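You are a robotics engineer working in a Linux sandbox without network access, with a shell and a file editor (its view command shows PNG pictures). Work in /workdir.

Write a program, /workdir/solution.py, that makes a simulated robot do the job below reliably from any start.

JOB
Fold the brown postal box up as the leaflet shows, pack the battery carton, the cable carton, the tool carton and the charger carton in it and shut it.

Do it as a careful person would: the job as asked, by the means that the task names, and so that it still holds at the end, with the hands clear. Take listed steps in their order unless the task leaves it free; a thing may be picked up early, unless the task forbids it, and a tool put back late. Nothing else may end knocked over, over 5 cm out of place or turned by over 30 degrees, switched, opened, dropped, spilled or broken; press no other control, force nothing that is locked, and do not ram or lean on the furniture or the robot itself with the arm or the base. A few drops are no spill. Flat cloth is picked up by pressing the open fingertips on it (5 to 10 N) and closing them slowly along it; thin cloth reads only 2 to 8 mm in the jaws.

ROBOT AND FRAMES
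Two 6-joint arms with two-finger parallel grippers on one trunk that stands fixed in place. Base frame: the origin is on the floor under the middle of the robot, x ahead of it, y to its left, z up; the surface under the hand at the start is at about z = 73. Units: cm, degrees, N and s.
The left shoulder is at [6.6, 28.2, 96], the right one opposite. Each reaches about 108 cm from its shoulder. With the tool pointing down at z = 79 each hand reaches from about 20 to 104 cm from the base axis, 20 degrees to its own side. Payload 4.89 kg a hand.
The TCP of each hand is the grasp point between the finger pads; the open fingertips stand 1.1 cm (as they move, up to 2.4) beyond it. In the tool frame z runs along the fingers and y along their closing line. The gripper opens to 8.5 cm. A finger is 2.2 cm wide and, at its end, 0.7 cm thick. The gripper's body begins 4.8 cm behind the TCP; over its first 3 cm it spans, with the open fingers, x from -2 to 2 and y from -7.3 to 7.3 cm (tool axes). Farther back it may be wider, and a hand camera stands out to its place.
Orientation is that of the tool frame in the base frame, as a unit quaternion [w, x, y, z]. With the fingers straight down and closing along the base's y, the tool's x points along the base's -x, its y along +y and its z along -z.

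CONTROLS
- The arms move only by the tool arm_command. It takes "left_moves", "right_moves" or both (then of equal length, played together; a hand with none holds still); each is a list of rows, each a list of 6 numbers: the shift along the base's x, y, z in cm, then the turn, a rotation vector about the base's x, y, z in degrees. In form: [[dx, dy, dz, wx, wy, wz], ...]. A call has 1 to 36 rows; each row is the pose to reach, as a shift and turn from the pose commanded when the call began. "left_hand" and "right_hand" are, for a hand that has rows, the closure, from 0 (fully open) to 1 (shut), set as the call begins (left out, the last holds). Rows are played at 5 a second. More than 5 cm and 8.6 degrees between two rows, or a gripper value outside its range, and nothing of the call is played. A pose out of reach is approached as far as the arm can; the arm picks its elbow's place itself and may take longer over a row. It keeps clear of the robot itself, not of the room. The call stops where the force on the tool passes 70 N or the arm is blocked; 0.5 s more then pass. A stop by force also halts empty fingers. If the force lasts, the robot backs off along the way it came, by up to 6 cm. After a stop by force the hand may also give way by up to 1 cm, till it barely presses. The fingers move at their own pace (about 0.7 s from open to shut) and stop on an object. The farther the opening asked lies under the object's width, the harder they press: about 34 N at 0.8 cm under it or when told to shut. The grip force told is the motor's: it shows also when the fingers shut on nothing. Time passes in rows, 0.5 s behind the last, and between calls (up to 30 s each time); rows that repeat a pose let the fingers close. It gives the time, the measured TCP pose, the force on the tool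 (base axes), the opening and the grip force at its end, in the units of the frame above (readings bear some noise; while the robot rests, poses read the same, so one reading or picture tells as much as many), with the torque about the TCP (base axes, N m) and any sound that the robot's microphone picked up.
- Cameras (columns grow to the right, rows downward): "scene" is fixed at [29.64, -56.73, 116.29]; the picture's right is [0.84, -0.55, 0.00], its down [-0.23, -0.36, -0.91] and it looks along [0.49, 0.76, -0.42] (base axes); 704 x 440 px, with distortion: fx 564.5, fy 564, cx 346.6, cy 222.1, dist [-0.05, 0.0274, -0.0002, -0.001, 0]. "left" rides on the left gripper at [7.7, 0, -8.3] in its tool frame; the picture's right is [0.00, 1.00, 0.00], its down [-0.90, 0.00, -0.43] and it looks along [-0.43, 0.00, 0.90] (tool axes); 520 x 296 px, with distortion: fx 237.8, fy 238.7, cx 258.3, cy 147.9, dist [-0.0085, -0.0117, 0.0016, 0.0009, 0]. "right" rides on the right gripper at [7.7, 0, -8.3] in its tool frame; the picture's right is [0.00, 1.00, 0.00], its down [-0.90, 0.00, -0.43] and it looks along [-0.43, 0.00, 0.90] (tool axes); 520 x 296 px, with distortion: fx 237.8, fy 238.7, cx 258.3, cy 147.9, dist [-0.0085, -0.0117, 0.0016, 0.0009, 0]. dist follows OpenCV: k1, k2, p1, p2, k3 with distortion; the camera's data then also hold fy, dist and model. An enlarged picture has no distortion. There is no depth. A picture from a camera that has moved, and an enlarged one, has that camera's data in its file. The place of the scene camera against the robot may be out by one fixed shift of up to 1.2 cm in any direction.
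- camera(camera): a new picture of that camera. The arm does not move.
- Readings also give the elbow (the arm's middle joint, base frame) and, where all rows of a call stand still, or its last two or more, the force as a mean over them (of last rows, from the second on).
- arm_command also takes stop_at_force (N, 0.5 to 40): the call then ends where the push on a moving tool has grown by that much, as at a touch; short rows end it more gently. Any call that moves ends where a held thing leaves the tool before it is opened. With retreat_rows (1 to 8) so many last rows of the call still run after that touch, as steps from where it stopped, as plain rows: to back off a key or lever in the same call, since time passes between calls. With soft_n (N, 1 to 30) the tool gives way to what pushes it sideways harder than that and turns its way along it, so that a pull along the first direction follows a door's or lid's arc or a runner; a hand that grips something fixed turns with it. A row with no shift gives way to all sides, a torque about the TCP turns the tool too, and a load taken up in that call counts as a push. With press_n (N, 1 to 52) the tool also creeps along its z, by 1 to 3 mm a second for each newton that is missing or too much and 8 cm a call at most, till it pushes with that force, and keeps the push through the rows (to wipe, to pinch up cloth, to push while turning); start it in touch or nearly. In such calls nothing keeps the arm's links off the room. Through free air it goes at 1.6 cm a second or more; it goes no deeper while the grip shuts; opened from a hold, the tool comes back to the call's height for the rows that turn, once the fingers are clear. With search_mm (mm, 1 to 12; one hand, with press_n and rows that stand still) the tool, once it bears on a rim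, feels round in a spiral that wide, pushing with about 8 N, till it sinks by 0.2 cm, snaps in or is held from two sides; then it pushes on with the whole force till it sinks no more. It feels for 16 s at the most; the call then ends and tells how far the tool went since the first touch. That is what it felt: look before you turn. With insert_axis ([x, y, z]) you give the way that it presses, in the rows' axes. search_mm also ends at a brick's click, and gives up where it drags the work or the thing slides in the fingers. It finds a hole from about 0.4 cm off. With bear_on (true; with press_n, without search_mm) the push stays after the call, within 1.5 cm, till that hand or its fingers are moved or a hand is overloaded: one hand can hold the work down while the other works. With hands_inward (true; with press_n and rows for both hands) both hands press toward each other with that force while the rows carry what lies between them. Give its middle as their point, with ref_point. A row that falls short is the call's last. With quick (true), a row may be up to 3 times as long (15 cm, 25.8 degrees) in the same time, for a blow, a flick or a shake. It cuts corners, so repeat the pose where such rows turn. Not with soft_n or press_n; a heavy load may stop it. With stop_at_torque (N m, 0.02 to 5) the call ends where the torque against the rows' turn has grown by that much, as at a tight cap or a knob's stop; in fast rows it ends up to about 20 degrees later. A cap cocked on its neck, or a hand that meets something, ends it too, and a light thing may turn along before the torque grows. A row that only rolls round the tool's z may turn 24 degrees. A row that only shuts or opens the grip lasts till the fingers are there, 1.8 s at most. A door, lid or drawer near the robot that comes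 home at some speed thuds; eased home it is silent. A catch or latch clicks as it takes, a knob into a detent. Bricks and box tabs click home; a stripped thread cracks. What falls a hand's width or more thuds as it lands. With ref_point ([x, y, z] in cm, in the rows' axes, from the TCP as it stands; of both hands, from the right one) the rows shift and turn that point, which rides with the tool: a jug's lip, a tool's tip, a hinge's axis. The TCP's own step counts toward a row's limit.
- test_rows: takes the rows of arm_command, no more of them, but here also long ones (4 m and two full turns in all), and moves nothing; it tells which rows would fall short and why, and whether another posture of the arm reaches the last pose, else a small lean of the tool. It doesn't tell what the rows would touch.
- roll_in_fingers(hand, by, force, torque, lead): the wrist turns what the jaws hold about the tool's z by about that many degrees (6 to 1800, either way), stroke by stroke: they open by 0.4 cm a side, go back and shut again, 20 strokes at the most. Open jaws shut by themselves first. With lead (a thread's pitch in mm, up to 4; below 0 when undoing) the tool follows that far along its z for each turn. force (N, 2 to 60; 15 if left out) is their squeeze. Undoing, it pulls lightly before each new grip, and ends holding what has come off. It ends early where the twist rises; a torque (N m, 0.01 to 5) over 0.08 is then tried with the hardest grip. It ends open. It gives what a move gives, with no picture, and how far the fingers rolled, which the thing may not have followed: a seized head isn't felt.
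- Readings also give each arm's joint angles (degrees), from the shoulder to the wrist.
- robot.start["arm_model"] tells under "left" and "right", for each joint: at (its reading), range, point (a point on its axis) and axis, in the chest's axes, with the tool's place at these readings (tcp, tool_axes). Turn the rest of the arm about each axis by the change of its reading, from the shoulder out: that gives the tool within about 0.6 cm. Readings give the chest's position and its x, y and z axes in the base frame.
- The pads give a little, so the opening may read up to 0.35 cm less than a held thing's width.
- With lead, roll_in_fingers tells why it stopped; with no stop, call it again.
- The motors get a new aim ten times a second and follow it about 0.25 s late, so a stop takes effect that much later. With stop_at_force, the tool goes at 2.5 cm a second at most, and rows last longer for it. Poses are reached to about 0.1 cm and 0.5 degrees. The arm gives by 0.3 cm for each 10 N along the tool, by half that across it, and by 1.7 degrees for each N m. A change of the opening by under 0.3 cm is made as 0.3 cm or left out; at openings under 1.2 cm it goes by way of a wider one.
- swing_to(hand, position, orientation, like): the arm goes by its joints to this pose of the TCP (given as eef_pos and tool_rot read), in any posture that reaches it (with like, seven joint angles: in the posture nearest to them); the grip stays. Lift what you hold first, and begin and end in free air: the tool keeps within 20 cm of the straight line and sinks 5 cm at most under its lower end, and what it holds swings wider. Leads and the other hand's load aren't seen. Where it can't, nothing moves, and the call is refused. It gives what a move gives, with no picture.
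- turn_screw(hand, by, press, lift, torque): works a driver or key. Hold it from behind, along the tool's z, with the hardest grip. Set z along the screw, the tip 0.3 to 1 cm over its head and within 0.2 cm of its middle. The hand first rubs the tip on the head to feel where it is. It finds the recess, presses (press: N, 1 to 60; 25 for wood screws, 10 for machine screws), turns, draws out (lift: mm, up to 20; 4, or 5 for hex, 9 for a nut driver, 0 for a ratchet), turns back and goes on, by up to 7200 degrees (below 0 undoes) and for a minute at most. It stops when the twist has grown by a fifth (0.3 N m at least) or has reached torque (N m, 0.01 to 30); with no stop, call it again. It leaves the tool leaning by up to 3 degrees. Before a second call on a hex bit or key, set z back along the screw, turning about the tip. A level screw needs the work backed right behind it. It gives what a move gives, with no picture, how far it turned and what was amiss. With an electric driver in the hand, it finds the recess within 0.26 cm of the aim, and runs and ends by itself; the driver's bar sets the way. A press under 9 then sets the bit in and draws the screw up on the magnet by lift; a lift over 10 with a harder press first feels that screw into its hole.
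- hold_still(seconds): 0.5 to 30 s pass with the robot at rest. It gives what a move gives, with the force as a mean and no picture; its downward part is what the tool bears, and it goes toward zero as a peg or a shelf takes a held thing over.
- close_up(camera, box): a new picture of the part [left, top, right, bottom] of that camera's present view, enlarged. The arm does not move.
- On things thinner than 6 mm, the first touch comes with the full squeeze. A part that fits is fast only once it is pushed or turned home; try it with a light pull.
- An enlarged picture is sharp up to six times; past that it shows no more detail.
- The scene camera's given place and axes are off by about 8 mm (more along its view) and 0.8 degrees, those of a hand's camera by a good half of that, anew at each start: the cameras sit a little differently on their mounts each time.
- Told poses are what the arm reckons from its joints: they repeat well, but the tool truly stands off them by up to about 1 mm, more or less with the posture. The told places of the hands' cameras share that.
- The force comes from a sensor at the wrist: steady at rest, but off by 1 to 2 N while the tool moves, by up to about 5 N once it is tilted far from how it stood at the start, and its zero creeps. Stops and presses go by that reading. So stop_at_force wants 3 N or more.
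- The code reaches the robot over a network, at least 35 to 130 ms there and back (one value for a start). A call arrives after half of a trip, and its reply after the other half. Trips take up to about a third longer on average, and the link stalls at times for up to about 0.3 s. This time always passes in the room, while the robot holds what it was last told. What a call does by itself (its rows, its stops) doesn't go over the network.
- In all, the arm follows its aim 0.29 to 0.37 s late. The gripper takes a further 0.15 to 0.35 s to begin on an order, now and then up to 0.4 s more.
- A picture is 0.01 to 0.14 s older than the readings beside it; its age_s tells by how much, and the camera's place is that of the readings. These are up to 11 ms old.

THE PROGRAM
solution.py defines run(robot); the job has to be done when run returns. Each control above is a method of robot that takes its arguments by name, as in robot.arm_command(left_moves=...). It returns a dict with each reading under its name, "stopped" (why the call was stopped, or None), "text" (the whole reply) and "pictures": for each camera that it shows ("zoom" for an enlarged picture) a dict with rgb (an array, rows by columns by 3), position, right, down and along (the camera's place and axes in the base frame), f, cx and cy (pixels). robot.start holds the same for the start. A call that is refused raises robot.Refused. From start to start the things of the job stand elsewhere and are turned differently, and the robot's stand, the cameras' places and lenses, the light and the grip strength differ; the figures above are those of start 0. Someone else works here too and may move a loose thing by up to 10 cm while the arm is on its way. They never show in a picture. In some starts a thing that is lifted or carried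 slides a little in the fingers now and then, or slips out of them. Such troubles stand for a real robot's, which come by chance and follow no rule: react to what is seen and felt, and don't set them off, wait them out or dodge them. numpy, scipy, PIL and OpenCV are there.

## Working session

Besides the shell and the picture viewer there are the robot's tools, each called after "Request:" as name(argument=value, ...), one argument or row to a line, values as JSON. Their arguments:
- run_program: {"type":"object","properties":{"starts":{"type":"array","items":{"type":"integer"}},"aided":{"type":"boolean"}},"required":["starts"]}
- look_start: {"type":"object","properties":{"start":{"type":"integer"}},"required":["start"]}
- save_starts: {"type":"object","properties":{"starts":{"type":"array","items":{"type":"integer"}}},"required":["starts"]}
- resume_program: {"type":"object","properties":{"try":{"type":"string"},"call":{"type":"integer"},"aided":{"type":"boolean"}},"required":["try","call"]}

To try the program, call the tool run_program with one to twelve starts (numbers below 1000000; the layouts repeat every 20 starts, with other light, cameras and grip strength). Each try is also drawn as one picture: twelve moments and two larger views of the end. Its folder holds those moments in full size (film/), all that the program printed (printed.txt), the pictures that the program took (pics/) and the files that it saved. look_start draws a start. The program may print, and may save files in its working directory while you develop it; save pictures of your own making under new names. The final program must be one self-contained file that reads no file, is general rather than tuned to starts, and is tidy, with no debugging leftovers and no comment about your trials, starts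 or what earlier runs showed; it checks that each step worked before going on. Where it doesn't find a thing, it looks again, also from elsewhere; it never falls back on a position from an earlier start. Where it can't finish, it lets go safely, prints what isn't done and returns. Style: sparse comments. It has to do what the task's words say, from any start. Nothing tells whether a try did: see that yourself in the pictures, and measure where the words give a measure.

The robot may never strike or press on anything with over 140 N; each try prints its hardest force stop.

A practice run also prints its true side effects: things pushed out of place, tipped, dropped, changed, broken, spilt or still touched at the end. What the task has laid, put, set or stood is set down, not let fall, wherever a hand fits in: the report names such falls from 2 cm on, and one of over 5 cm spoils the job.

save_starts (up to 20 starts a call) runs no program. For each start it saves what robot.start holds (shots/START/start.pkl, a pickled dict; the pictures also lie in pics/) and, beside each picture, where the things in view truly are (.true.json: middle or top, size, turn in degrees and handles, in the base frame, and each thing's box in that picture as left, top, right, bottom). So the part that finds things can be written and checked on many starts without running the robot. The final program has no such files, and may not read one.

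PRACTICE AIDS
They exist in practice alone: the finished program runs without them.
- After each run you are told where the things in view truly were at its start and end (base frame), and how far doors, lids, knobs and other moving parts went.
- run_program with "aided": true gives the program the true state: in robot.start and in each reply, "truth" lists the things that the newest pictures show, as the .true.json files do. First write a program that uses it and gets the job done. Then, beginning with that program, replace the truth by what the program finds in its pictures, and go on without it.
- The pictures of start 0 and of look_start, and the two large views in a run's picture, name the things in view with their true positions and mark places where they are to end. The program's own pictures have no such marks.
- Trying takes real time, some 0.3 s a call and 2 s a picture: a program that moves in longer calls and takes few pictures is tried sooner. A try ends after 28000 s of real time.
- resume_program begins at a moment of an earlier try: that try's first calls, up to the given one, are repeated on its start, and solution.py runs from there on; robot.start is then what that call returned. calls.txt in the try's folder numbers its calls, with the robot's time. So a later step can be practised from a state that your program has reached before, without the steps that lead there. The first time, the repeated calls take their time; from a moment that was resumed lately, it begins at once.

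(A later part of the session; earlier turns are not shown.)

```bash
cd /workdir && cat src/a_core.py src/b_sight.py
```

```text
"""Folds the postal box, packs the four cartons and shuts the lid.

Box frame: u across the box, away from the robot; v from the front wall to the lid;
z up from the table; the origin is the middle of the bottom. Units: cm, degrees, N.
"""
import re
from contextlib import suppress

import cv2
import numpy as np
from scipy.optimize import least_squares
from scipy.spatial.transform import Rotation

U, V, Z = np.eye(3)
HANDS = ("left", "right")
TABLE_Z = 73.0
CARD = 0.3
OPEN = 8.52


class Failed(Exception):
    """A step did not work."""


class Slipped(Failed):
    """The carried thing is no longer in the fingers."""


def unit(a):
    a = np.asarray(a, float)
    return a / np.linalg.norm(a)


def sin(degrees):
    return np.sin(np.radians(degrees))


def cos(degrees):
    return np.cos(np.radians(degrees))


def turn(axis, degrees):
    return Rotation.from_rotvec(np.radians(degrees) * np.asarray(axis, float)).as_matrix()


def rotvec(matrix):
    return np.degrees(Rotation.from_matrix(matrix).as_rotvec())


def tool_axes(fingers, camera_side):
    z = unit(fingers)
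    x = unit(camera_side - z * np.dot(camera_side, z))
    return np.column_stack([x, np.cross(z, x), z])


def leaning(toward, degrees, camera_side=-U):
    """Tool axes with the fingers down and the wrist leaning to a level direction."""
    return turn(np.cross(Z, unit(toward)), degrees) @ tool_axes(-Z, camera_side)


def steps(start, end, size):
    return np.linspace(start, end, int(np.ceil(abs(end - start) / size)) + 1)


def fingertip_reach(width):
    """How far the fingertips stand beyond the TCP at this opening."""
    return np.sqrt(5.75 ** 2 - (width / 2 - 0.57) ** 2) - 3.32


def tip_corners(width=0.0):
    return np.array([[x, y * (width / 2 + 0.7), fingertip_reach(width)]
                     for x in (-1.1, 1.1) for y in (-1, 1)])


def tips_at(u, v, z, axes, width=0.0):
    """Pose with the middle of the fingertips over (u, v) and their lowest point at z."""
    corners = tip_corners(width) @ axes.T
    middle = corners.mean(0)
    return np.array([u - middle[0], v - middle[1], z - corners[:, 2].min()]), axes


def shifted(pose, by):
    return pose[0] + by, pose[1]


def at_height(pose, z):
    return np.array([pose[0][0], pose[0][1], z]), pose[1]


class Panel:
    """A panel of the flat blank; `out` points from its crease to its free edge."""

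    def __init__(self, parent, crease, out, outline):
        self.parent = parent
        self.crease = np.array([*crease, CARD / 2])
        self.out = np.asarray(out, float)
        self.outline = np.array([[u, v, CARD / 2] for u, v in outline])


def rectangle(u0, u1, v0, v1):
    return np.array([[u0, v0, 0], [u1, v0, 0], [u1, v1, 0], [u0, v1, 0]], float)


def both_halves(half):
    return half + [(-u, v) for u, v in reversed(half)]


def blank_panels():
    panels = {
        "bottom": Panel(None, (0, 0), V, both_halves([(8.65, -8.16), (8.65, 8.16)])),
        "front wall": Panel("bottom", (0, -8.16), -V, both_halves([(8.7, -8.16), (8.7, -13.07)])),
        "wall top": Panel("front wall", (0, -13.07), -V, both_halves([(8.35, -13.07), (8.35, -13.76)])),
        "inner wall": Panel("wall top", (0, -13.76), -V, both_halves(
            [(8.35, -13.76), (8.0, -18.5), (6.5, -18.5), (6.2, -18.76), (3.3, -18.76), (3.0, -18.5)])),
        "back wall": Panel("bottom", (0, 8.16), V, both_halves([(8.7, 8.16), (8.7, 13.06)])),
        "lid": Panel("back wall", (0, 13.06), V, both_halves([(8.19, 13.06), (8.19, 28.35)])),
        "flap": Panel("lid", (0, 28.35), V, both_halves([(7.7, 28.35), (6.6, 32.4)])),
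    }
    for name, s in (("near", -1), ("far", 1)):
        def add(part, parent, crease, out, outline):
            panels[f"{name} {part}"] = Panel(parent, (s * crease[0], crease[1]), out,
                                             [(s * u, v) for u, v in outline])
        add("side", "bottom", (8.65, 0), s * U, [(8.65, -7.82), (13.52, -7.82), (13.52, 7.82), (8.65, 7.82)])
        add("front ear", f"{name} side", (8.65, -7.82), -V,
            [(8.95, -7.82), (13.3, -7.82), (13.3, -12.05), (12.2, -13.85), (8.95, -13.85)])
        add("back ear", f"{name} side", (8.65, 7.82), V,
            [(8.95, 7.82), (13.3, 7.82), (13.3, 11.5), (12.3, 13.35), (8.95, 13.35)])
        add("wing", "lid", (8.19, 0), s * U,
            [(8.19, 13.65), (9.2, 13.9), (10.65, 15.25), (11.62, 16.83), (12.27, 18.2), (12.27, 26.07), (8.19, 27.7)])
    return panels


PANELS = blank_panels()


def panel_frames(angles):
    """For each panel (R, t), taking its flat points to where they are with these folds."""
    frames = {}
    for name, panel in PANELS.items():
        rot, shift = frames.get(panel.parent, (np.eye(3), np.zeros(3)))
        fold = turn(np.cross(panel.out, Z), angles.get(name, 0.0))
        frames[name] = rot @ fold, shift + rot @ (panel.crease - fold @ panel.crease)
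    return frames


class Crease:
    """The arc of one panel, with the panels that carry it folded by `angles`."""

    def __init__(self, name, angles=None):
        panel = PANELS[name]
        rot, shift = panel_frames(angles or {})[panel.parent]
        self.origin, self.out, self.up = rot @ panel.crease + shift, rot @ panel.out, rot @ Z
        self.inward = -panel.out

    def along(self, angle):
        return cos(angle) * self.out + sin(angle) * self.up

    def normal(self, angle):
        return self.along(angle + 90)

    def outside(self, angle, radius):
        return self.origin + radius * self.along(angle) - CARD / 2 * self.normal(angle)


class Frame:
    """Where a thing lies. For the box, `side` is 1 with the lid to the robot's left, -1 to its right."""

    def __init__(self, x, y, yaw, side=1, z=TABLE_Z):
        self.origin, self.yaw, self.side = np.array([x, y, z], float), yaw, side
        self.axes = turn(Z, yaw) @ np.diag([1, side, 1])

    def to_world(self, points):
        return np.asarray(points) @ self.axes.T + self.origin

    def to_local(self, points):
        return (np.asarray(points) - self.origin) @ self.axes

    def world_pose(self, pose):
        return self.to_world(pose[0]), self.axes @ pose[1] @ np.diag([1, self.side, 1])

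    def local_pose(self, pose):
        return self.to_local(pose[0]), self.axes.T @ pose[1] @ np.diag([1, self.side, 1])


class Arms:
    """Plays lists of absolute poses (position, axes) and keeps the newest readings."""

    def __init__(self, robot):
        self.robot = robot
        self.reading = robot.start
        self.aim = {hand: self.pose(hand) for hand in HANDS}
        self.zero = {hand: np.zeros(3) for hand in HANDS}
        self.clicks = 0

    def pose(self, hand):
        w, x, y, z = self.reading[f"{hand}_tool_rot"]
        return np.array(self.reading[f"{hand}_eef_pos"]), Rotation.from_quat([x, y, z, w]).as_matrix()

    def force(self, hand):
        return self.reading.get(f"{hand}_mean force", self.reading[f"{hand}_ft_force"]) - self.zero[hand]

    def settle(self, hand):
        """In free air: makes up for a pose that is off its aim and zeroes the force."""
        goal, here = self.aim[hand], self.pose(hand)
        if np.linalg.norm(goal[0] - here[0]) > 0.2 or np.linalg.norm(rotvec(goal[1] @ here[1].T)) > 1.2:
            self.aim[hand] = here
            self.move({hand: [goal]}, rest=2)
        self.zero[hand] = self.zero[hand] + self.force(hand)

    def width(self, hand):
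        return self.reading[f"{hand}_grip_width"]

    def _rows(self, paths, step, rest):
        rows = {hand: [] for hand in paths}
        last = {hand: self.aim[hand] for hand in paths}
        for i in range(max(map(len, paths.values()))):
            goals = {hand: path[min(i, len(path) - 1)] for hand, path in paths.items()}
            legs = {hand: (goal[0] - last[hand][0], rotvec(goal[1] @ last[hand][1].T))
                    for hand, goal in goals.items()}
            count = int(max(max(np.linalg.norm(shift) / step, np.linalg.norm(spin) / 8.3)
                            for shift, spin in legs.values())) + 1
            for hand, (shift, spin) in legs.items():
                rows[hand] += [(last[hand][0] + shift * k / count, turn(spin, k / count) @ last[hand][1])
                               for k in range(1, count + 1)]
            last = goals
        return {hand: poses + poses[-1:] * rest for hand, poses in rows.items()}

    def move(self, paths, widths=None, step=4.5, rest=0, carrying=False, guard=None):
        """Both paths advance waypoint by waypoint; `rest` rows stand still at the end.

        With a `guard` force the move ends at a touch, and tells whether it did.
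        """
        rows = self._rows(paths, step, rest)
        options = {f"{hand}_hand": float(np.clip(1 - width / OPEN, 0, 1)) for hand, width in (widths or {}).items()}
        if guard:
            options["stop_at_force"] = guard
        stops = 0
        while all(rows.values()):
            moves = {f"{hand}_moves": [np.r_[p - self.aim[hand][0], rotvec(axes @ self.aim[hand][1].T)].tolist()
                                       for p, axes in poses[:36]] for hand, poses in rows.items()}
            self.reading = self.robot.arm_command(**moves, **options)
            self.clicks += (self.reading.get("heard") or "").count("click")
            why = self.reading["stopped"] or next((key for key in self.reading if "out of reach" in key), None)
            if not why:
                self.aim.update({hand: poses[:36][-1] for hand, poses in rows.items()})
                rows = {hand: poses[36:] for hand, poses in rows.items()}
                continue
            before, self.aim = self.aim, {hand: self.pose(hand) for hand in HANDS}
            stops += 1
            lost = "left the tool" in why
            if lost and carrying:
                raise Slipped(why)
            if guard and not lost and self.reading["stopped"]:
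                return True
            if not lost or stops > 4:
                raise Failed(why)
            # Card that springs away from a finger ends a call like a lost load does.
            row = re.search(r"row (\d+)", why)
            done = int(row.group(1)) - 1 if row else 0
            rows = self._rows({hand: rows[hand][done:] or rows[hand][-1:] if hand in rows else [before[hand]]
                               for hand in HANDS}, max(step, 1.5), 0)
        return False


CARD_WARMTH = 0.44


def hand_spheres(width):
    """Spheres (x, y, z, radius) in the tool frame that cover a hand and its wrist."""
    tip, half = fingertip_reach(width), width / 2
    finger = [(half + 0.4, tip - 0.5, 1.3), (half + 0.5, tip - 1.8, 1.4), (half + 0.8, tip - 3.3, 1.7),
              (half + 1.4, tip - 5.2, 2.2), (half / 2 + 2.6, -5.8, 2.6)]
    return np.array([(0, side * y, z, radius) for y, z, radius in finger for side in (-1, 1)]
                    + [(0, 0, -8.8, 4.5), (0, 0, -12.5, 4.8), (8.1, 0, -10, 3.3), (-3.5, 0, -11, 3.3),
                       (0, 0, -17, 5), (0, 0, -22, 6), (0, 0, -27, 6.5)])


class Picture:
    """A picture with its camera. Card is told from the grey table by its warmth, log(red / blue)."""

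    def __init__(self, data, hand, hands, grey=None):
        self.hand, self.data = hand, data
        self.focal = np.array([data["f"], data.get("fy", data["f"])])
        self.centre = np.array([data["cx"], data["cy"]])
        self.dist = np.asarray(data.get("dist", np.zeros(5)), float)
        self.mount(np.zeros(6))
        self.rgb = cv2.GaussianBlur(data["rgb"].astype(np.float32), (0, 0), 0.7)
        red, green, blue = np.moveaxis(np.log(self.rgb + 6), 2, 0)
        self.warmth, self.greenness, self.light = red - blue, green - (red + blue) / 2, (red + green + blue) / 3
        self.balance(grey)
        self.seen = np.ones(red.shape, np.float32)
        self.sight = self.rays(np.dstack(np.meshgrid(np.arange(red.shape[1]), np.arange(red.shape[0]))))
        for name, (position, axes), width in hands:
            for *centre, radius in hand_spheres(width)[:10 if name == hand else None]:
                to = position + axes @ centre - self.position
                self.seen[self.sight @ to > np.sqrt(max(to @ to - (radius + 0.25) ** 2, 0))] = 0

    def balance(self, grey):
        if grey is None:
            counts = np.histogram(self.warmth[self.light > 4], 120, (-0.35, 0.85))[0]
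            counts = np.convolve(counts, np.hanning(11), "same")
            warmth = -0.345 + 0.01 * np.argmax(counts[:-44] * counts[44:])
            grey = warmth, np.median(self.greenness[abs(self.warmth - warmth - CARD_WARMTH) < 0.05]) - 0.035
        self.grey = grey
        self.warmth -= grey[0]
        self.greenness -= grey[1]
        self.brown = self.rgb[..., 0] + 6 - np.float32(np.exp(grey[0])) * (self.rgb[..., 2] + 6)
        self.card = (np.clip((self.warmth - 0.25) / 0.08, -1, 1)
                     * ((abs(self.warmth - 0.25) < 0.6) & (abs(self.greenness) < 0.17)))

    def mount(self, error):
        """Sets how far the camera sits off its told place: a shift and a turn in its own axes."""
        told = np.column_stack([self.data[key] for key in ("right", "down", "along")])
        self.position, self.axes = self.data["position"] + told @ error[:3], told @ turn(error[3:], 1)

    def _distorted(self, xy):
        k1, k2, p1, p2, k3 = self.dist
        x, y = xy[..., 0], xy[..., 1]
        r2 = np.minimum(x * x + y * y, 2.0)
        gain = 1 + r2 * (k1 + r2 * (k2 + r2 * k3))
        return np.stack([x * gain + 2 * p1 * x * y + p2 * (r2 + 2 * x * x),
                         y * gain + 2 * p2 * x * y + p1 * (r2 + 2 * y * y)], -1)

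    def pixels(self, points):
        local = (points - self.position) @ self.axes
        return self._distorted(np.clip(local[..., :2] / np.maximum(local[..., 2:], 0.5), -30, 30)) * self.focal + self.centre

    def rays(self, pixels):
        xy = seen = (pixels - self.centre) / self.focal
        for _ in range(6):
            xy = xy + seen - self._distorted(xy)
        rays = np.concatenate([xy, np.ones_like(xy[..., :1])], -1) @ self.axes.T
        return rays / np.linalg.norm(rays, axis=-1, keepdims=True)

    def cast(self, points, z):
        """Where the lines of sight through the points meet a level plane."""
        sight = points - self.position
        return self.position + sight * (z - self.position[2]) / sight[..., 2:]

    @staticmethod
    def sample(layer, pixels):
        flat = pixels.astype(np.float32).reshape(len(pixels), -1, 2)
        return cv2.remap(layer, flat, None, cv2.INTER_LINEAR).reshape(pixels.shape[:-1] + layer.shape[2:])


def along_outline(outline, spacing=0.5):
    """Evenly spaced points on a polygon, clear of its corners, and the direction of the edge at each."""
    points, tangents = [], []
    for a, b in zip(outline, np.roll(outline, -1, 0)):
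        count = max(round(np.linalg.norm(b - a) / spacing), 1)
        points += [a + (b - a) * (k + 0.5) / count for k in range(count)]
        tangents += [unit(b - a)] * count
    return np.array(points), np.array(tangents)


class BoxModel:
    """The box as a picture shows it, for a frame and the angles of its folds."""
    FACES = (-CARD / 2 * Z, CARD / 2 * Z)

    def __init__(self):
        parts = [(i, *along_outline(panel.outline + face)) for i, panel in enumerate(PANELS.values())
                 for face in self.FACES]
        self.panel = np.concatenate([[i] * len(points) for i, points, _ in parts])
        self.points, self.tangents = (np.concatenate([part[k] for part in parts]) for k in (1, 2))

    def place(self, box, angles, index=slice(None), ahead=0.0):
        rots, shifts = (np.array(a)[self.panel[index]] for a in zip(*panel_frames(angles).values()))
        return box.to_world(np.einsum("nij,nj->ni", rots, self.points[index] + ahead * self.tangents[index]) + shifts)

    def draw(self, shape, project, box, angles):
        mask = np.zeros(shape, np.uint8)
        for name, (rot, shift) in panel_frames(angles).items():
            a, b = (np.int32(16 * project(box.to_world((PANELS[name].outline + face) @ rot.T + shift)))
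                    for face in self.FACES)
            for polygon in [a, b, *np.stack([a, b, np.roll(b, 1, 0), np.roll(a, 1, 0)], 1)]:
                cv2.fillPoly(mask, [polygon], 1, shift=4)
        return mask.astype(np.float32)

    def matches(self, picture, box, angles, reach):
        """Pairs the model's outline with the card's edges nearby: (samples, pixels, normals, samples in view)."""
        mask = self.draw(np.multiply(picture.seen.shape, 2), lambda p: 2 * picture.pixels(p), box, angles)
        pixels = picture.pixels(self.place(box, angles))
        normals = (picture.pixels(self.place(box, angles, ahead=0.1)) - pixels) @ [[0, 1], [-1, 0]]
        normals /= np.linalg.norm(normals, axis=1, keepdims=True) + 1e-9
        normals[picture.sample(mask, 2 * (pixels + 1.5 * normals)) > 0.5] *= -1

        def across(layer, offsets, scale=1):
            return picture.sample(layer, scale * (pixels[:, None] + normals[:, None] * np.asarray(offsets)[:, None]))

        offsets = np.arange(-reach - 3, reach + 3.1, 0.5)
        outline = (across(mask, [0.9, 2, 3, 4], 2).max(1) < 0.5) & (across(picture.seen, [-4, 0, 4]).min(1) > 0.9)
        brown, card, seen = (across(layer, offsets) for layer in (picture.brown, picture.card, picture.seen))
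        fall = brown[:, 4:-8] - brown[:, 8:-4]
        edge = (card[:, :-12] > 0.3) & (card[:, 12:] < -0.3) & (seen[:, :-12] > 0.9) & (seen[:, 12:] > 0.9)
        edge[:, 1:-1] &= (fall[:, 1:-1] >= fall[:, :-2]) & (fall[:, 1:-1] > fall[:, 2:])
        edge[:, [0, -1]] = False
        index = np.flatnonzero(outline & edge.any(1))
        best = np.where(edge, fall, -np.inf)[index].argmax(1)
        before, peak, after = (fall[index, best + k] for k in (-1, 0, 1))
        offset = offsets[best + 6] + 0.25 * (after - before) / (2 * peak - before - after)
        return index, pixels[index] + offset[:, None] * normals[index], normals[index], outline.sum()

    def search(self, pictures, box, angles, span, yaws, sides):
        """The frame, within `span` of the given one, whose outline covers most card and least table."""
        cell, half = 0.6, 62
        cells = int(span / cell) + half
        grid = box.origin + cell * np.dstack([*np.meshgrid(*[np.arange(-cells, cells + 1)] * 2), np.zeros([2 * cells + 1] * 2)])
        maps = [picture.sample(picture.card * picture.seen, picture.pixels(grid)) for picture in pictures]
        best = -np.inf, box
        for side in sides:
            for yaw in yaws:
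                frame = Frame(*box.origin[:2], yaw, side)
                score = sum(cv2.matchTemplate(card, self.draw(
                    [2 * half + 1] * 2, lambda p: (picture.cast(p, TABLE_Z) - box.origin)[:, :2] / cell + half,
                    frame, angles), cv2.TM_CCORR) for picture, card in zip(pictures, maps))
                _, top, _, place = cv2.minMaxLoc(score)
                if top > best[0]:
                    best = top, Frame(*(box.origin[:2] + cell * (np.array(place) + half - cells)), yaw, side)
        return best[1]

    def scan(self, pictures, box, angles, loose):
        """Rough angles of the loose panels; where the outline doesn't tell, the expected ones stay."""
        angles = dict(angles)
        for name in loose:
            expected = angles.get(name, 0)
            angles[name] = max([expected, *range(-12, 121, 4)], key=lambda a: -0.7 * abs(a - expected) + sum(
                np.vdot(self.draw(p.seen.shape, p.pixels, box, {**angles, name: a}), p.card * p.seen) for p in pictures))
        return angles

    def fit(self, pictures, box, angles, loose=(), mounts=None, reaches=(6, 3, 2)):
        """Refines the frame and the loose angles, and with `mounts` also how the cameras sit.

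        Also gives the share of the outline in view that lies on an edge of card.
        """
        hands, angles = list(mounts or ()), dict(angles)
        expected = np.r_[box.origin[:2], box.yaw, [angles.get(name, 0) for name in loose], np.zeros(6 * len(hands))]
        spread = np.r_[1, 1, 3, [6] * len(loose), [0.12, 0.12, 0.3, 0.2, 0.2, 0.2] * len(hands)]
        state = np.r_[expected[:3 + len(loose)], *(mounts[hand] for hand in hands)]

        def apply(x):
            angles.update(zip(loose, x[3:]))
            for hand, error in zip(hands, x[3 + len(loose):].reshape(-1, 6)):
                mounts[hand] = error
            for picture in pictures if hands else ():
                picture.mount(mounts[picture.hand])
            return Frame(*x[:3], box.side)

        def misses(x):
            frame = apply(x)
            return np.concatenate([((picture.pixels(self.place(frame, angles, index)) - pixels) * normals).sum(1)
                                   for picture, (index, pixels, normals, _) in zip(pictures, found)])

        for reach in reaches:
            frame = apply(state)
            found = [self.matches(picture, frame, angles, reach) for picture in pictures]
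            state = least_squares(lambda x: np.r_[misses(x), np.repeat((x - expected) / spread / 4, 16)], state,
                                  loss="soft_l1", f_scale=0.25 * reach, x_scale=spread, ftol=1e-4).x
        share = (abs(misses(state)) < 1.5).sum() / (sum(match[3] for match in found) + 10)
        return apply(state), angles, share
```

```bash
cd /workdir && cat src/c_things.py src/d_bench.py src/e_pack.py
```

```text
def level_grid(frame, span, cell, z=0.0):
    """World points of a square grid about a frame's origin; its rows count along u, its columns along v."""
    ticks = cell * np.arange(-round(span / cell), round(span / cell) + 1)
    return frame.to_world(np.stack(np.meshgrid(ticks, ticks, [z], indexing="ij"), -1)[:, :, 0])


def softened(contrast):
    return contrast / (abs(contrast) + 0.12)


def whiteness(picture):
    layer = picture.light - 3 * abs(picture.warmth - 0.1) - 2 * abs(picture.greenness)
    return np.maximum(layer, np.percentile(picture.light, 75) - 1.0)


class Leaflet(Frame):
    """The standing leaflet: the origin is the middle of its foot, and it leans back along u."""
    HALF_WIDTH, HEIGHT = 21.0, 26.5
    FACING = np.array([-cos(30), 0, sin(30)])

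    @classmethod
    def find(cls, pictures, near):
        """Looks for the lower edge of the paper: (score, leaflet)."""
        cell = 0.25
        grid = level_grid(Frame(*near[:2], 0), 55, cell)
        views = np.array([p.sample(np.dstack([whiteness(p), p.seen]), p.pixels(grid)) for p in pictures])
        step, seen = (np.roll(views, -2, 1) + [-1, 1] * np.roll(views, 2, 1)).transpose(3, 0, 1, 2)
        edge = np.float32((softened(step) * (seen > 1.98)).sum(0) / ((seen > 1.98).sum(0) + 0.1))
        best = -np.inf, None
        for yaw in steps(-15, 15, 0.5):
            u, v, _ = np.moveaxis(abs(Frame(0, 0, yaw).to_local(level_grid(Frame(0, 0, 0), 26, cell))), 2, 0)
            line = np.float32(np.maximum(1 - u / cell, 0) * np.sign(cls.HALF_WIDTH - v))
            score = cv2.filter2D(edge, -1, line / line[line > 0].sum()) * (abs(grid - near) < [15, 28, 1]).all(2)
            if score.max() > best[0]:
                best = score.max(), cls(*grid.reshape(-1, 3)[score.argmax(), :2], yaw)
        return best

    def covers(self, picture):
        eye, rays = self.to_local(picture.position), picture.sight @ self.axes
        hits = eye - rays * (eye @ self.FACING / np.minimum(rays @ self.FACING, -1e-6))[..., None]
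        return (abs(hits[..., 1]) < self.HALF_WIDTH) & (hits[..., 2] > 0) & (hits[..., 2] < self.HEIGHT)

    def clearance(self, points):
        points = self.to_local(points)
        before = np.maximum(points @ self.FACING, points[..., 2] - self.HEIGHT)
        beside = abs(points[..., 1]) - self.HALF_WIDTH
        return np.where((before > 0) & (beside > 0), np.hypot(before, beside), np.maximum(before, beside))


def edge_share(view, axis, offset, length, cell):
    """For each cell, how clearly the view falls off outward along a line of this length and offset."""
    band = max(0.3, 2 * cell)
    reach = round((abs(offset) + 1.3 * band) / cell)
    inside = (abs(offset) - np.sign(offset) * cell * np.arange(-reach, reach + 1)) / band
    kernel = inside * np.exp(-2 * inside ** 2)
    kernel -= kernel.mean()
    fall = cv2.filter2D(view, -1, np.expand_dims(2 * kernel / abs(kernel).sum(), 1 - axis))
    return cv2.blur(softened(fall), (int(0.9 * length / cell) | 1, 1)[::1 - 2 * axis])


class Carton:
    """Its length lies along its frame's u. `likeness` makes a layer that is higher on it than around it."""

    def __init__(self, name, size, slot, likeness):
        self.name, self.likeness = f"{name} carton", likeness
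        self.length, self.width, self.height = size
        self.slot = np.array([*slot, CARD])
        self.outline = rectangle(-0.5, 0.5, -0.5, 0.5) * size

    def grasp(self, base, camera_side=-U):
        return tips_at(*base[:2], base[2] + self.height - 1.25, tool_axes(-Z, camera_side), self.width)

    def _best(self, picture, layer, near, span, cell, twists):
        best = -np.inf, near
        for yaw in near.yaw + twists:
            frame = Frame(*near.origin[:2], yaw, z=near.origin[2])
            grid = level_grid(frame, span + 5, cell)
            foot, top = (picture.sample(layer, picture.pixels(grid + z * Z)) for z in (0, self.height))
            to_camera = (picture.position - grid) @ frame.axes
            sides = []
            for axis, across, along in ((0, self.length, self.width), (1, self.width, self.length)):
                for offset in (-across / 2, across / 2):
                    upper, lower = (edge_share(view, axis, offset, along, cell) for view in (top, foot))
                    sides.append(np.maximum(upper, lower * (to_camera[..., axis] / offset > 1)))
            score = (np.mean(sides, 0) + np.min(sides, 0)) / 2 * (np.linalg.norm(grid - near.origin, axis=2) <= span)
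            if score.max() > best[0]:
                best = score.max(), Frame(*grid.reshape(-1, 3)[score.argmax(), :2], yaw, z=near.origin[2])
        return best

    def find(self, picture, near, span, twist=90, ignore=None):
        """The place within `span` of a frame at which all four edges show best: (score, frame)."""
        layer = np.float32(self.likeness(picture))
        if ignore is not None:
            layer[ignore] = layer.min()
        near = self._best(picture, layer, near, span, 0.3, steps(-twist, twist, 10))[1]
        return self._best(picture, layer, near, 0.7, 0.08, steps(-twist, twist, 15) / 11)


# The slots leave room for the fingers beside the cartons packed before.
CARTONS = (
    Carton("battery", (7.4, 4.8, 1.7), (-3.6, 3.2), lambda p: 3 * np.clip(p.greenness - np.maximum(p.warmth, 0) / 2, 0, 0.3)),
    Carton("cable", (6.6, 4.2, 2.0), (4.0, 3.4), lambda p: 2 * np.clip(-p.warmth - abs(p.greenness), 0, 0.5)),
    Carton("tool", (8.4, 3.4, 1.8), (-3.05, -2.7), lambda p: 3 * np.clip(np.minimum(p.greenness, p.warmth / 2), 0, 0.3)),
    Carton("charger", (5.4, 4.4, 2.4), (4.6, -2.7), whiteness))


class Eyes:
    """The hand cameras, with what is known of their mounts and colour casts."""

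    def __init__(self, arms):
        self.arms, self.model = arms, BoxModel()
        self.mounts = {hand: np.zeros(6) for hand in HANDS}
        self.greys = {}

    def picture(self, hand):
        data = self.arms.robot.camera(camera=hand)["pictures"][hand]
        hands = [(name, self.arms.pose(name), self.arms.width(name)) for name in HANDS]
        picture = Picture(data, hand, hands, self.greys.get(hand))
        picture.mount(self.mounts[hand])
        return picture

    def calibrate(self, pictures, box):
        """Fits the flat blank and the cameras' mounts together."""
        mounts = {hand: np.zeros(6) for hand in HANDS}
        box, _, share = self.model.fit(pictures, box, {}, (), mounts, (10, 6, 3, 2))
        if share < 0.8:
            raise Failed("the flat box is not in sight")
        self.mounts = mounts
        self.greys = {hand: np.median([p.grey for p in pictures if p.hand == hand], 0) for hand in HANDS}
        return box

    def box(self, pictures, box, angles, loose):
        """Finds the box again, and the angles of the loose panels."""
        def fit(start):
            return self.model.fit(pictures, start, self.model.scan(pictures, start, angles, loose), loose)

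        best = fit(box)
        if best[2] < 0.8:
            found = self.model.search(pictures, box, angles, 16, box.yaw + steps(-45, 45, 3), [box.side])
            best = max(best, fit(found), key=lambda result: result[2])
        if best[2] < 0.55:
            raise Failed("the box is not in sight")
        return best[:2]


CLEAR = 9.0
GIVE = 0.04
DOWN = tool_axes(-Z, -U)
ARM_BASES = {"left": np.array([6.0, 42.0, 96.0]), "right": np.array([6.0, -42.0, 96.0])}
AHEAD = Frame(60, 0, 0)
CLOSER_VIEWS = ((19, 42, 70), (19, 34, 0), (19, 38, -70))
CARTON_SEEN = 0.53


def spare_reach(hand, pose):
    """How much farther the arm could stretch at this pose."""
    wrist = pose[0] - 24.2 * pose[1][:, 2] - ARM_BASES[hand]
    return 80.5 - np.hypot(np.sqrt(wrist[0] ** 2 + wrist[1] ** 2 - 13.3 ** 2) - 10, wrist[2])


def view_pose(hand, target, height, camera_side):
    """Pose from which the hand camera sees a point past the fingers, as steeply as the reach allows."""
    for slant in range(0, 40, 4):
        axes = leaning(-camera_side, 17 - slant, camera_side)
        pose = target + height * (cos(slant) * Z + sin(slant) * camera_side) - axes @ [7.7, 0, -8.3], axes
        if spare_reach(hand, pose) > 1.5:
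            break
    return pose


def apart(a, b, outline):
    """The farthest that a point of the outline moves from one frame to the other."""
    return np.linalg.norm(a.to_world(outline) - b.to_world(outline), axis=1).max()


class Bench:
    """Moves and looks in the box frame. `front` and `rear` are the hands at those ends."""

    def __init__(self, robot):
        self.arms = Arms(robot)
        self.eyes = Eyes(self.arms)
        self.box, self.angles = AHEAD, {}
        self.rear, self.front = HANDS
        self.leaflet, self.places = None, {}

    def other(self, hand):
        return self.front if hand == self.rear else self.rear

    def end(self, hand):
        return V if hand == self.rear else -V

    def nearer_hand(self, point):
        return min(HANDS, key=lambda hand: np.linalg.norm(point - ARM_BASES[hand]))

    def aim(self, hand):
        return self.box.local_pose(self.arms.aim[hand])

    def pose(self, hand):
        return self.box.local_pose(self.arms.pose(hand))

    def force(self, hand):
        return self.arms.force(hand) @ self.box.axes

    def move(self, paths, widths=None, **how):
        return self.arms.move({hand: [self.box.world_pose(pose) for pose in path] for hand, path in paths.items()},
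                              widths, **how)

    def grip(self, hand, width):
        self.move({hand: [self.aim(hand)]}, {hand: width}, rest=1)
        return self.arms.width(hand)

    def before_leaflet(self, pose, gap):
        """The pose, drawn back to stand at least `gap` in front of the leaflet's foot."""
        if self.leaflet is None:
            return pose
        excess = max(self.leaflet.to_local(self.box.to_world(pose[0]))[0] + gap, 0)
        return shifted(pose, -excess * self.leaflet.axes[:, 0] @ self.box.axes)

    def travel(self, goals, widths=None, height=CLEAR, **how):
        """Up, across in front of the leaflet and down to each goal, which lies in free air."""
        paths = {}
        for hand, goal in goals.items():
            start, end = (at_height(pose, max(height, pose[0][2])) for pose in (self.aim(hand), goal))
            paths[hand] = [start, self.before_leaflet(start, 7), self.before_leaflet(end, 7), end, goal]
        self.move(paths, widths, rest=2, **how)
        for hand in goals:
            self.arms.settle(hand)

    def sink(self, hand, pose):
        if self.move({hand: [pose]}, step=0.5, rest=2, guard=6):
            raise Failed("something is in the hand's way")
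        self.arms.settle(hand)

    def aside(self, hand):
        return tips_at(-6, 7 + 33 * self.end(hand)[1], 20, DOWN)

    def step_aside(self, *hands):
        self.travel({hand: self.aside(hand) for hand in hands}, height=14)

    def press(self, hand, pose, newtons):
        """Presses straight down from a touch pose, correcting for the give of the arm."""
        self.move({hand: [pose, shifted(pose, -newtons * GIVE * (Z + 0.3 * U))]}, step=0.8, rest=1)
        for _ in range(4):
            missing = newtons * Z - self.force(hand)
            if np.linalg.norm(missing) < 2 + 0.07 * newtons:
                break
            self.move({hand: [shifted(self.aim(hand), -GIVE * (missing + 0.3 * missing[2] * U))]}, rest=1)

    def hold(self, hand, v, lean, newtons, look_v, width=3.5):
        """Holds the blank down on its middle line with two fingertips while the other hand looks on."""
        other = self.other(hand)
        pose = tips_at(0, v, CARD, leaning(self.end(hand), lean, self.end(hand)), width)
        self.travel({hand: shifted(pose, 6 * Z), other: self.aside(other)}, {hand: width}, 12)
        self.look(other, look_v)
        self.sink(hand, shifted(pose, 0.8 * Z))
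        self.press(hand, pose, newtons)
        self.look(other, look_v)

    def let_go(self, hand):
        touch = self.pose(hand)
        self.move({hand: [touch, shifted(touch, Z)]}, {hand: self.arms.width(hand) + 0.8}, step=0.8)

    def withdraw(self):
        for hand in HANDS:
            self.move({hand: [self.pose(hand)]})
            self.grip(hand, self.arms.width(hand) + 1.5)
        self.travel({hand: at_height(self.aside(hand), 29) for hand in HANDS}, height=25, step=3)

    def view(self, hand, point, height):
        pose = view_pose(hand, self.box.to_world(point), height, -self.box.axes[:, 0])
        self.travel({hand: self.box.local_pose(pose)}, {hand: OPEN}, 14)
        return self.eyes.picture(hand)

    def look(self, hand, v, loose=(), u=-1, height=34):
        """Measures the box's place and its loose panels from above."""
        before = self.box
        self.box, self.angles = self.eyes.box([self.view(hand, [u, v, 0], height)], before, self.angles, loose)
        if apart(before, self.box, PANELS["bottom"].outline) > 2:
            raise Failed("the box has moved")

    def pair(self, centre, spread, height, yaw=0):
        """A picture from each hand, taken to either side of a point."""
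        poses = {hand: view_pose(hand, centre + side * spread * V, height, turn(Z, yaw) @ -U)
                 for hand, side in zip(HANDS, (1, -1))}
        self.arms.move({hand: [shifted(self.arms.aim[hand], 5 * Z), poses[hand]] for hand in HANDS},
                       dict.fromkeys(HANDS, OPEN), rest=2)
        return [self.eyes.picture(hand) for hand in HANDS]

    def closer_pairs(self, box):
        return [picture for view in CLOSER_VIEWS for picture in self.pair(box.to_world(7 * V), *view)]

    def spot(self, carton, pictures, near=None, span=36):
        """Notes where the carton shows best, and tells whether it shows."""
        best = CARTON_SEEN
        for picture in pictures:
            middle = picture.cast(picture.position + picture.axes[:, 2], TABLE_Z)
            score, place = carton.find(picture, near or Frame(*middle[:2], 0), span, ignore=self.leaflet.covers(picture))
            if score > best:
                u, v, _ = self.box.to_local(place.origin)
                place.origin[2] = TABLE_Z + CARD * (abs(u) < 8.7 and -8.2 < v < 32.4)
                best, self.places[carton] = score, place
            if best > 0.7:
                break
        return best > CARTON_SEEN

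    def survey(self):
        pictures = self.pair(AHEAD.origin, 27, 55)
        box = self.eyes.model.search(pictures, AHEAD, {}, 36, range(-88, 89, 4), (1, -1))
        pictures += self.closer_pairs(box)
        self.box = self.eyes.calibrate(pictures, box)
        self.rear, self.front = HANDS[::self.box.side]
        score, leaflet = Leaflet.find(pictures, self.box.to_world(7 * V) + 20 * U)
        if score < 0.45:
            raise Failed("the leaflet is not in sight")
        self.leaflet = leaflet
        for carton in CARTONS:
            self.spot(carton, pictures)

    def take_stock(self, loose):
        """Finds everything anew after a step went wrong."""
        pictures = self.pair(AHEAD.origin, 27, 55)
        self.box, self.angles = self.eyes.box(pictures, self.box, self.angles, loose)
        for carton in CARTONS:
            self.spot(carton, pictures)

    def attempt(self, name, step, loose):
        """Does a step; when it goes wrong, lets go, looks and begins it again. `loose` are the panels it moves."""
        for number in range(4):
            try:
                if number and self.leaflet:
                    self.take_stock(loose)
                step()
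                return True
            except (Failed, self.arms.robot.Refused) as trouble:
                print(f"Could not {name}: {trouble}")
                with suppress(Failed, self.arms.robot.Refused):
                    self.withdraw()
        return False


OVER_RIM, OVER_TABLE = 6.3, 3.2
ON_LID = 23 * V


class Packer(Bench):
    """Handles the cartons."""

    def seek(self, carton, hand=None):
        """Looks at the carton from close by; if it isn't there, for it from farther off."""
        for attempt in range(3):
            if attempt == 1:
                self.spot(carton, self.pair(AHEAD.origin, 27, 55))
            elif attempt == 2:
                self.spot(carton, self.pair(AHEAD.origin + 8 * U, 38, 48) + self.closer_pairs(self.box))
            if carton in self.places:
                near = self.places[carton]
                hand = hand or self.nearer_hand(near.origin)
                hover = self.before_leaflet(at_height((self.box.to_local(near.origin), DOWN), 17), 1)
                self.travel({hand: hover, self.other(hand): self.aside(self.other(hand))}, {hand: OPEN}, 17)
                if self.spot(carton, [self.eyes.picture(hand)], near, 14):
                    return self.places[carton]
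            hand = None
        raise Failed(f"the {carton.name} is not in sight")

    def best_grasp(self, carton, opening):
        """Of the two grasps across the carton, the one with room and with the camera toward the free table."""
        place, spheres = self.places[carton], hand_spheres(opening)
        base, lengthwise = self.box.to_local(place.origin), place.axes[:, 0] @ self.box.axes

        def merit(pose):
            room = self.leaflet.clearance(self.box.to_world(pose[0] + spheres[:, :3] @ pose[1].T)) - spheres[:, 3]
            return min(room.min(), 1.0) + pose[1][:, 0] @ unit(-40 * U - base)

        return max((carton.grasp(base, side * lengthwise) for side in (1, -1)), key=merit)

    def pick(self, hand, carton):
        opening = carton.width + 1.6
        above = shifted(self.best_grasp(carton, opening), OVER_RIM * Z)
        self.travel({hand: above, self.other(hand): self.aside(self.other(hand))}, {hand: opening}, 12)
        if not self.spot(carton, [self.eyes.picture(hand)], self.places[carton], 1.5):
            return False
        place = self.places[carton]
        lengthwise = place.axes[:, 0] @ self.box.axes
        grasp = carton.grasp(self.box.to_local(place.origin), lengthwise * np.sign(lengthwise @ above[1][:, 0]))
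        if not self.move({hand: [shifted(grasp, 5 * Z), grasp]}, step=0.5, guard=6):
            if abs(self.grip(hand, carton.width - 1.2) - carton.width + 0.1) < 0.5:
                return True
            self.grip(hand, max(opening, self.arms.width(hand) + 0.5))
        self.move({hand: [shifted(grasp, OVER_RIM * Z)]})
        return False

    def offset_in_hand(self, hand, carton):
        """How far the carton has slid in the fingers, in the box's axes."""
        position, axes = self.arms.pose(hand)
        base = position - carton.grasp(np.zeros(3))[0][2] * Z
        picture, yaw = self.eyes.picture(hand), np.degrees(np.arctan2(axes[1, 0], axes[0, 0]))
        found = [carton.find(picture, Frame(*base[:2], yaw, z=base[2] - sunk), 2.5, 0) for sunk in (0, 0.6, 1.1)]
        score, place = max(found, key=lambda result: result[0] + 0.03 * result[1].origin[2])
        return (place.origin - base) @ self.box.axes * [1, 0, 1] * (score > CARTON_SEEN)

    def carry(self, hand, carton, goal, height):
        self.travel({hand: goal}, height=height, step=3, carrying=True)
        if self.arms.width(hand) < carton.width - 0.7:
            raise Slipped("the fingers are empty")

    def lower(self, hand, pose):
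        """Lowers the load until it stands; tells how far above the pose that is."""
        self.move({hand: [pose]}, step=0.5, guard=6, carrying=True)
        return self.pose(hand)[0][2] - pose[0][2]

    def release(self, hand, carton):
        self.grip(hand, carton.width + 0.45)
        self.move({hand: [at_height(self.aim(hand), 12)]}, step=2)

    def deliver(self, hand, carton, spot):
        start = self.aim(hand)
        gate = at_height((start[0] * min(1, 15.5 / abs(start[0]).max()), DOWN), start[0][2] + OVER_TABLE)
        if abs(start[0]).max() > 17:
            self.carry(hand, carton, gate, gate[0][2])
        above = shifted(carton.grasp(spot), OVER_RIM * Z)
        for _ in range(3):
            self.carry(hand, carton, above, above[0][2])
            box = self.eyes.box([self.eyes.picture(self.other(hand))], self.box, self.angles, ())[0]
            if apart(box, self.box, PANELS["bottom"].outline) > 0.6:
                self.box = box
            goal = shifted(carton.grasp(spot), -self.offset_in_hand(hand, carton) * [1, 1, 0.5])
            self.carry(hand, carton, shifted(goal, OVER_RIM * Z), 0)
            if self.lower(hand, goal) < 3.2:
                return
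        raise Failed(f"the {carton.name} does not go into the box")

    def put(self, carton, spot):
        """Brings the carton to a spot in the box frame and sees that it lies there."""
        hand = None
        for attempt in range(7):
            place = self.seek(carton, hand)
            corners = self.box.to_local(place.to_world(carton.outline))
            if (abs(corners - spot) - abs(carton.outline))[:, :2].max() < 0.6 + 0.15 * attempt:
                return
            hand = self.nearer_hand(place.origin)
            if not self.pick(hand, carton):
                continue
            taken_at = self.arms.aim[hand]
            try:
                self.deliver(hand, carton, spot)
            except Slipped:
                pass
            except Failed:
                back = self.box.local_pose(taken_at)
                self.carry(hand, carton, shifted(back, OVER_RIM * Z), CLEAR + 1)
                self.lower(hand, back)
                raise
            finally:
                self.places[carton] = Frame(*self.arms.pose(hand)[0][:2], 0, z=TABLE_Z + CARD)
                self.release(hand, carton)
        raise Failed(f"the {carton.name} does not get to its place")

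    def room(self, carton, frames, outlines):
        """The gap between the carton and some outlines that lie in any of these frames."""
        points = self.places[carton].to_world(along_outline(carton.outline)[0])
        points = np.concatenate([frame.to_local(points)[:, :2] for frame in frames]).tolist()
        contours = [np.float32(outline[:, :2]) for outline in outlines]
        return min(-cv2.pointPolygonTest(contour, point, True) for contour in contours for point in points)

    def make_room(self, outlines, frames=None):
        """Cartons that are in the way wait on the flat lid."""
        for carton in list(self.places):
            if self.room(carton, frames or [self.box], outlines) < 0.1 and self.places[carton].origin[2] == TABLE_Z:
                self.put(carton, carton.slot + ON_LID)

    def pack(self):
        self.step_aside(self.rear)
        self.look(self.front, 3)
        for carton in CARTONS * 2:
            self.put(carton, carton.slot)
```

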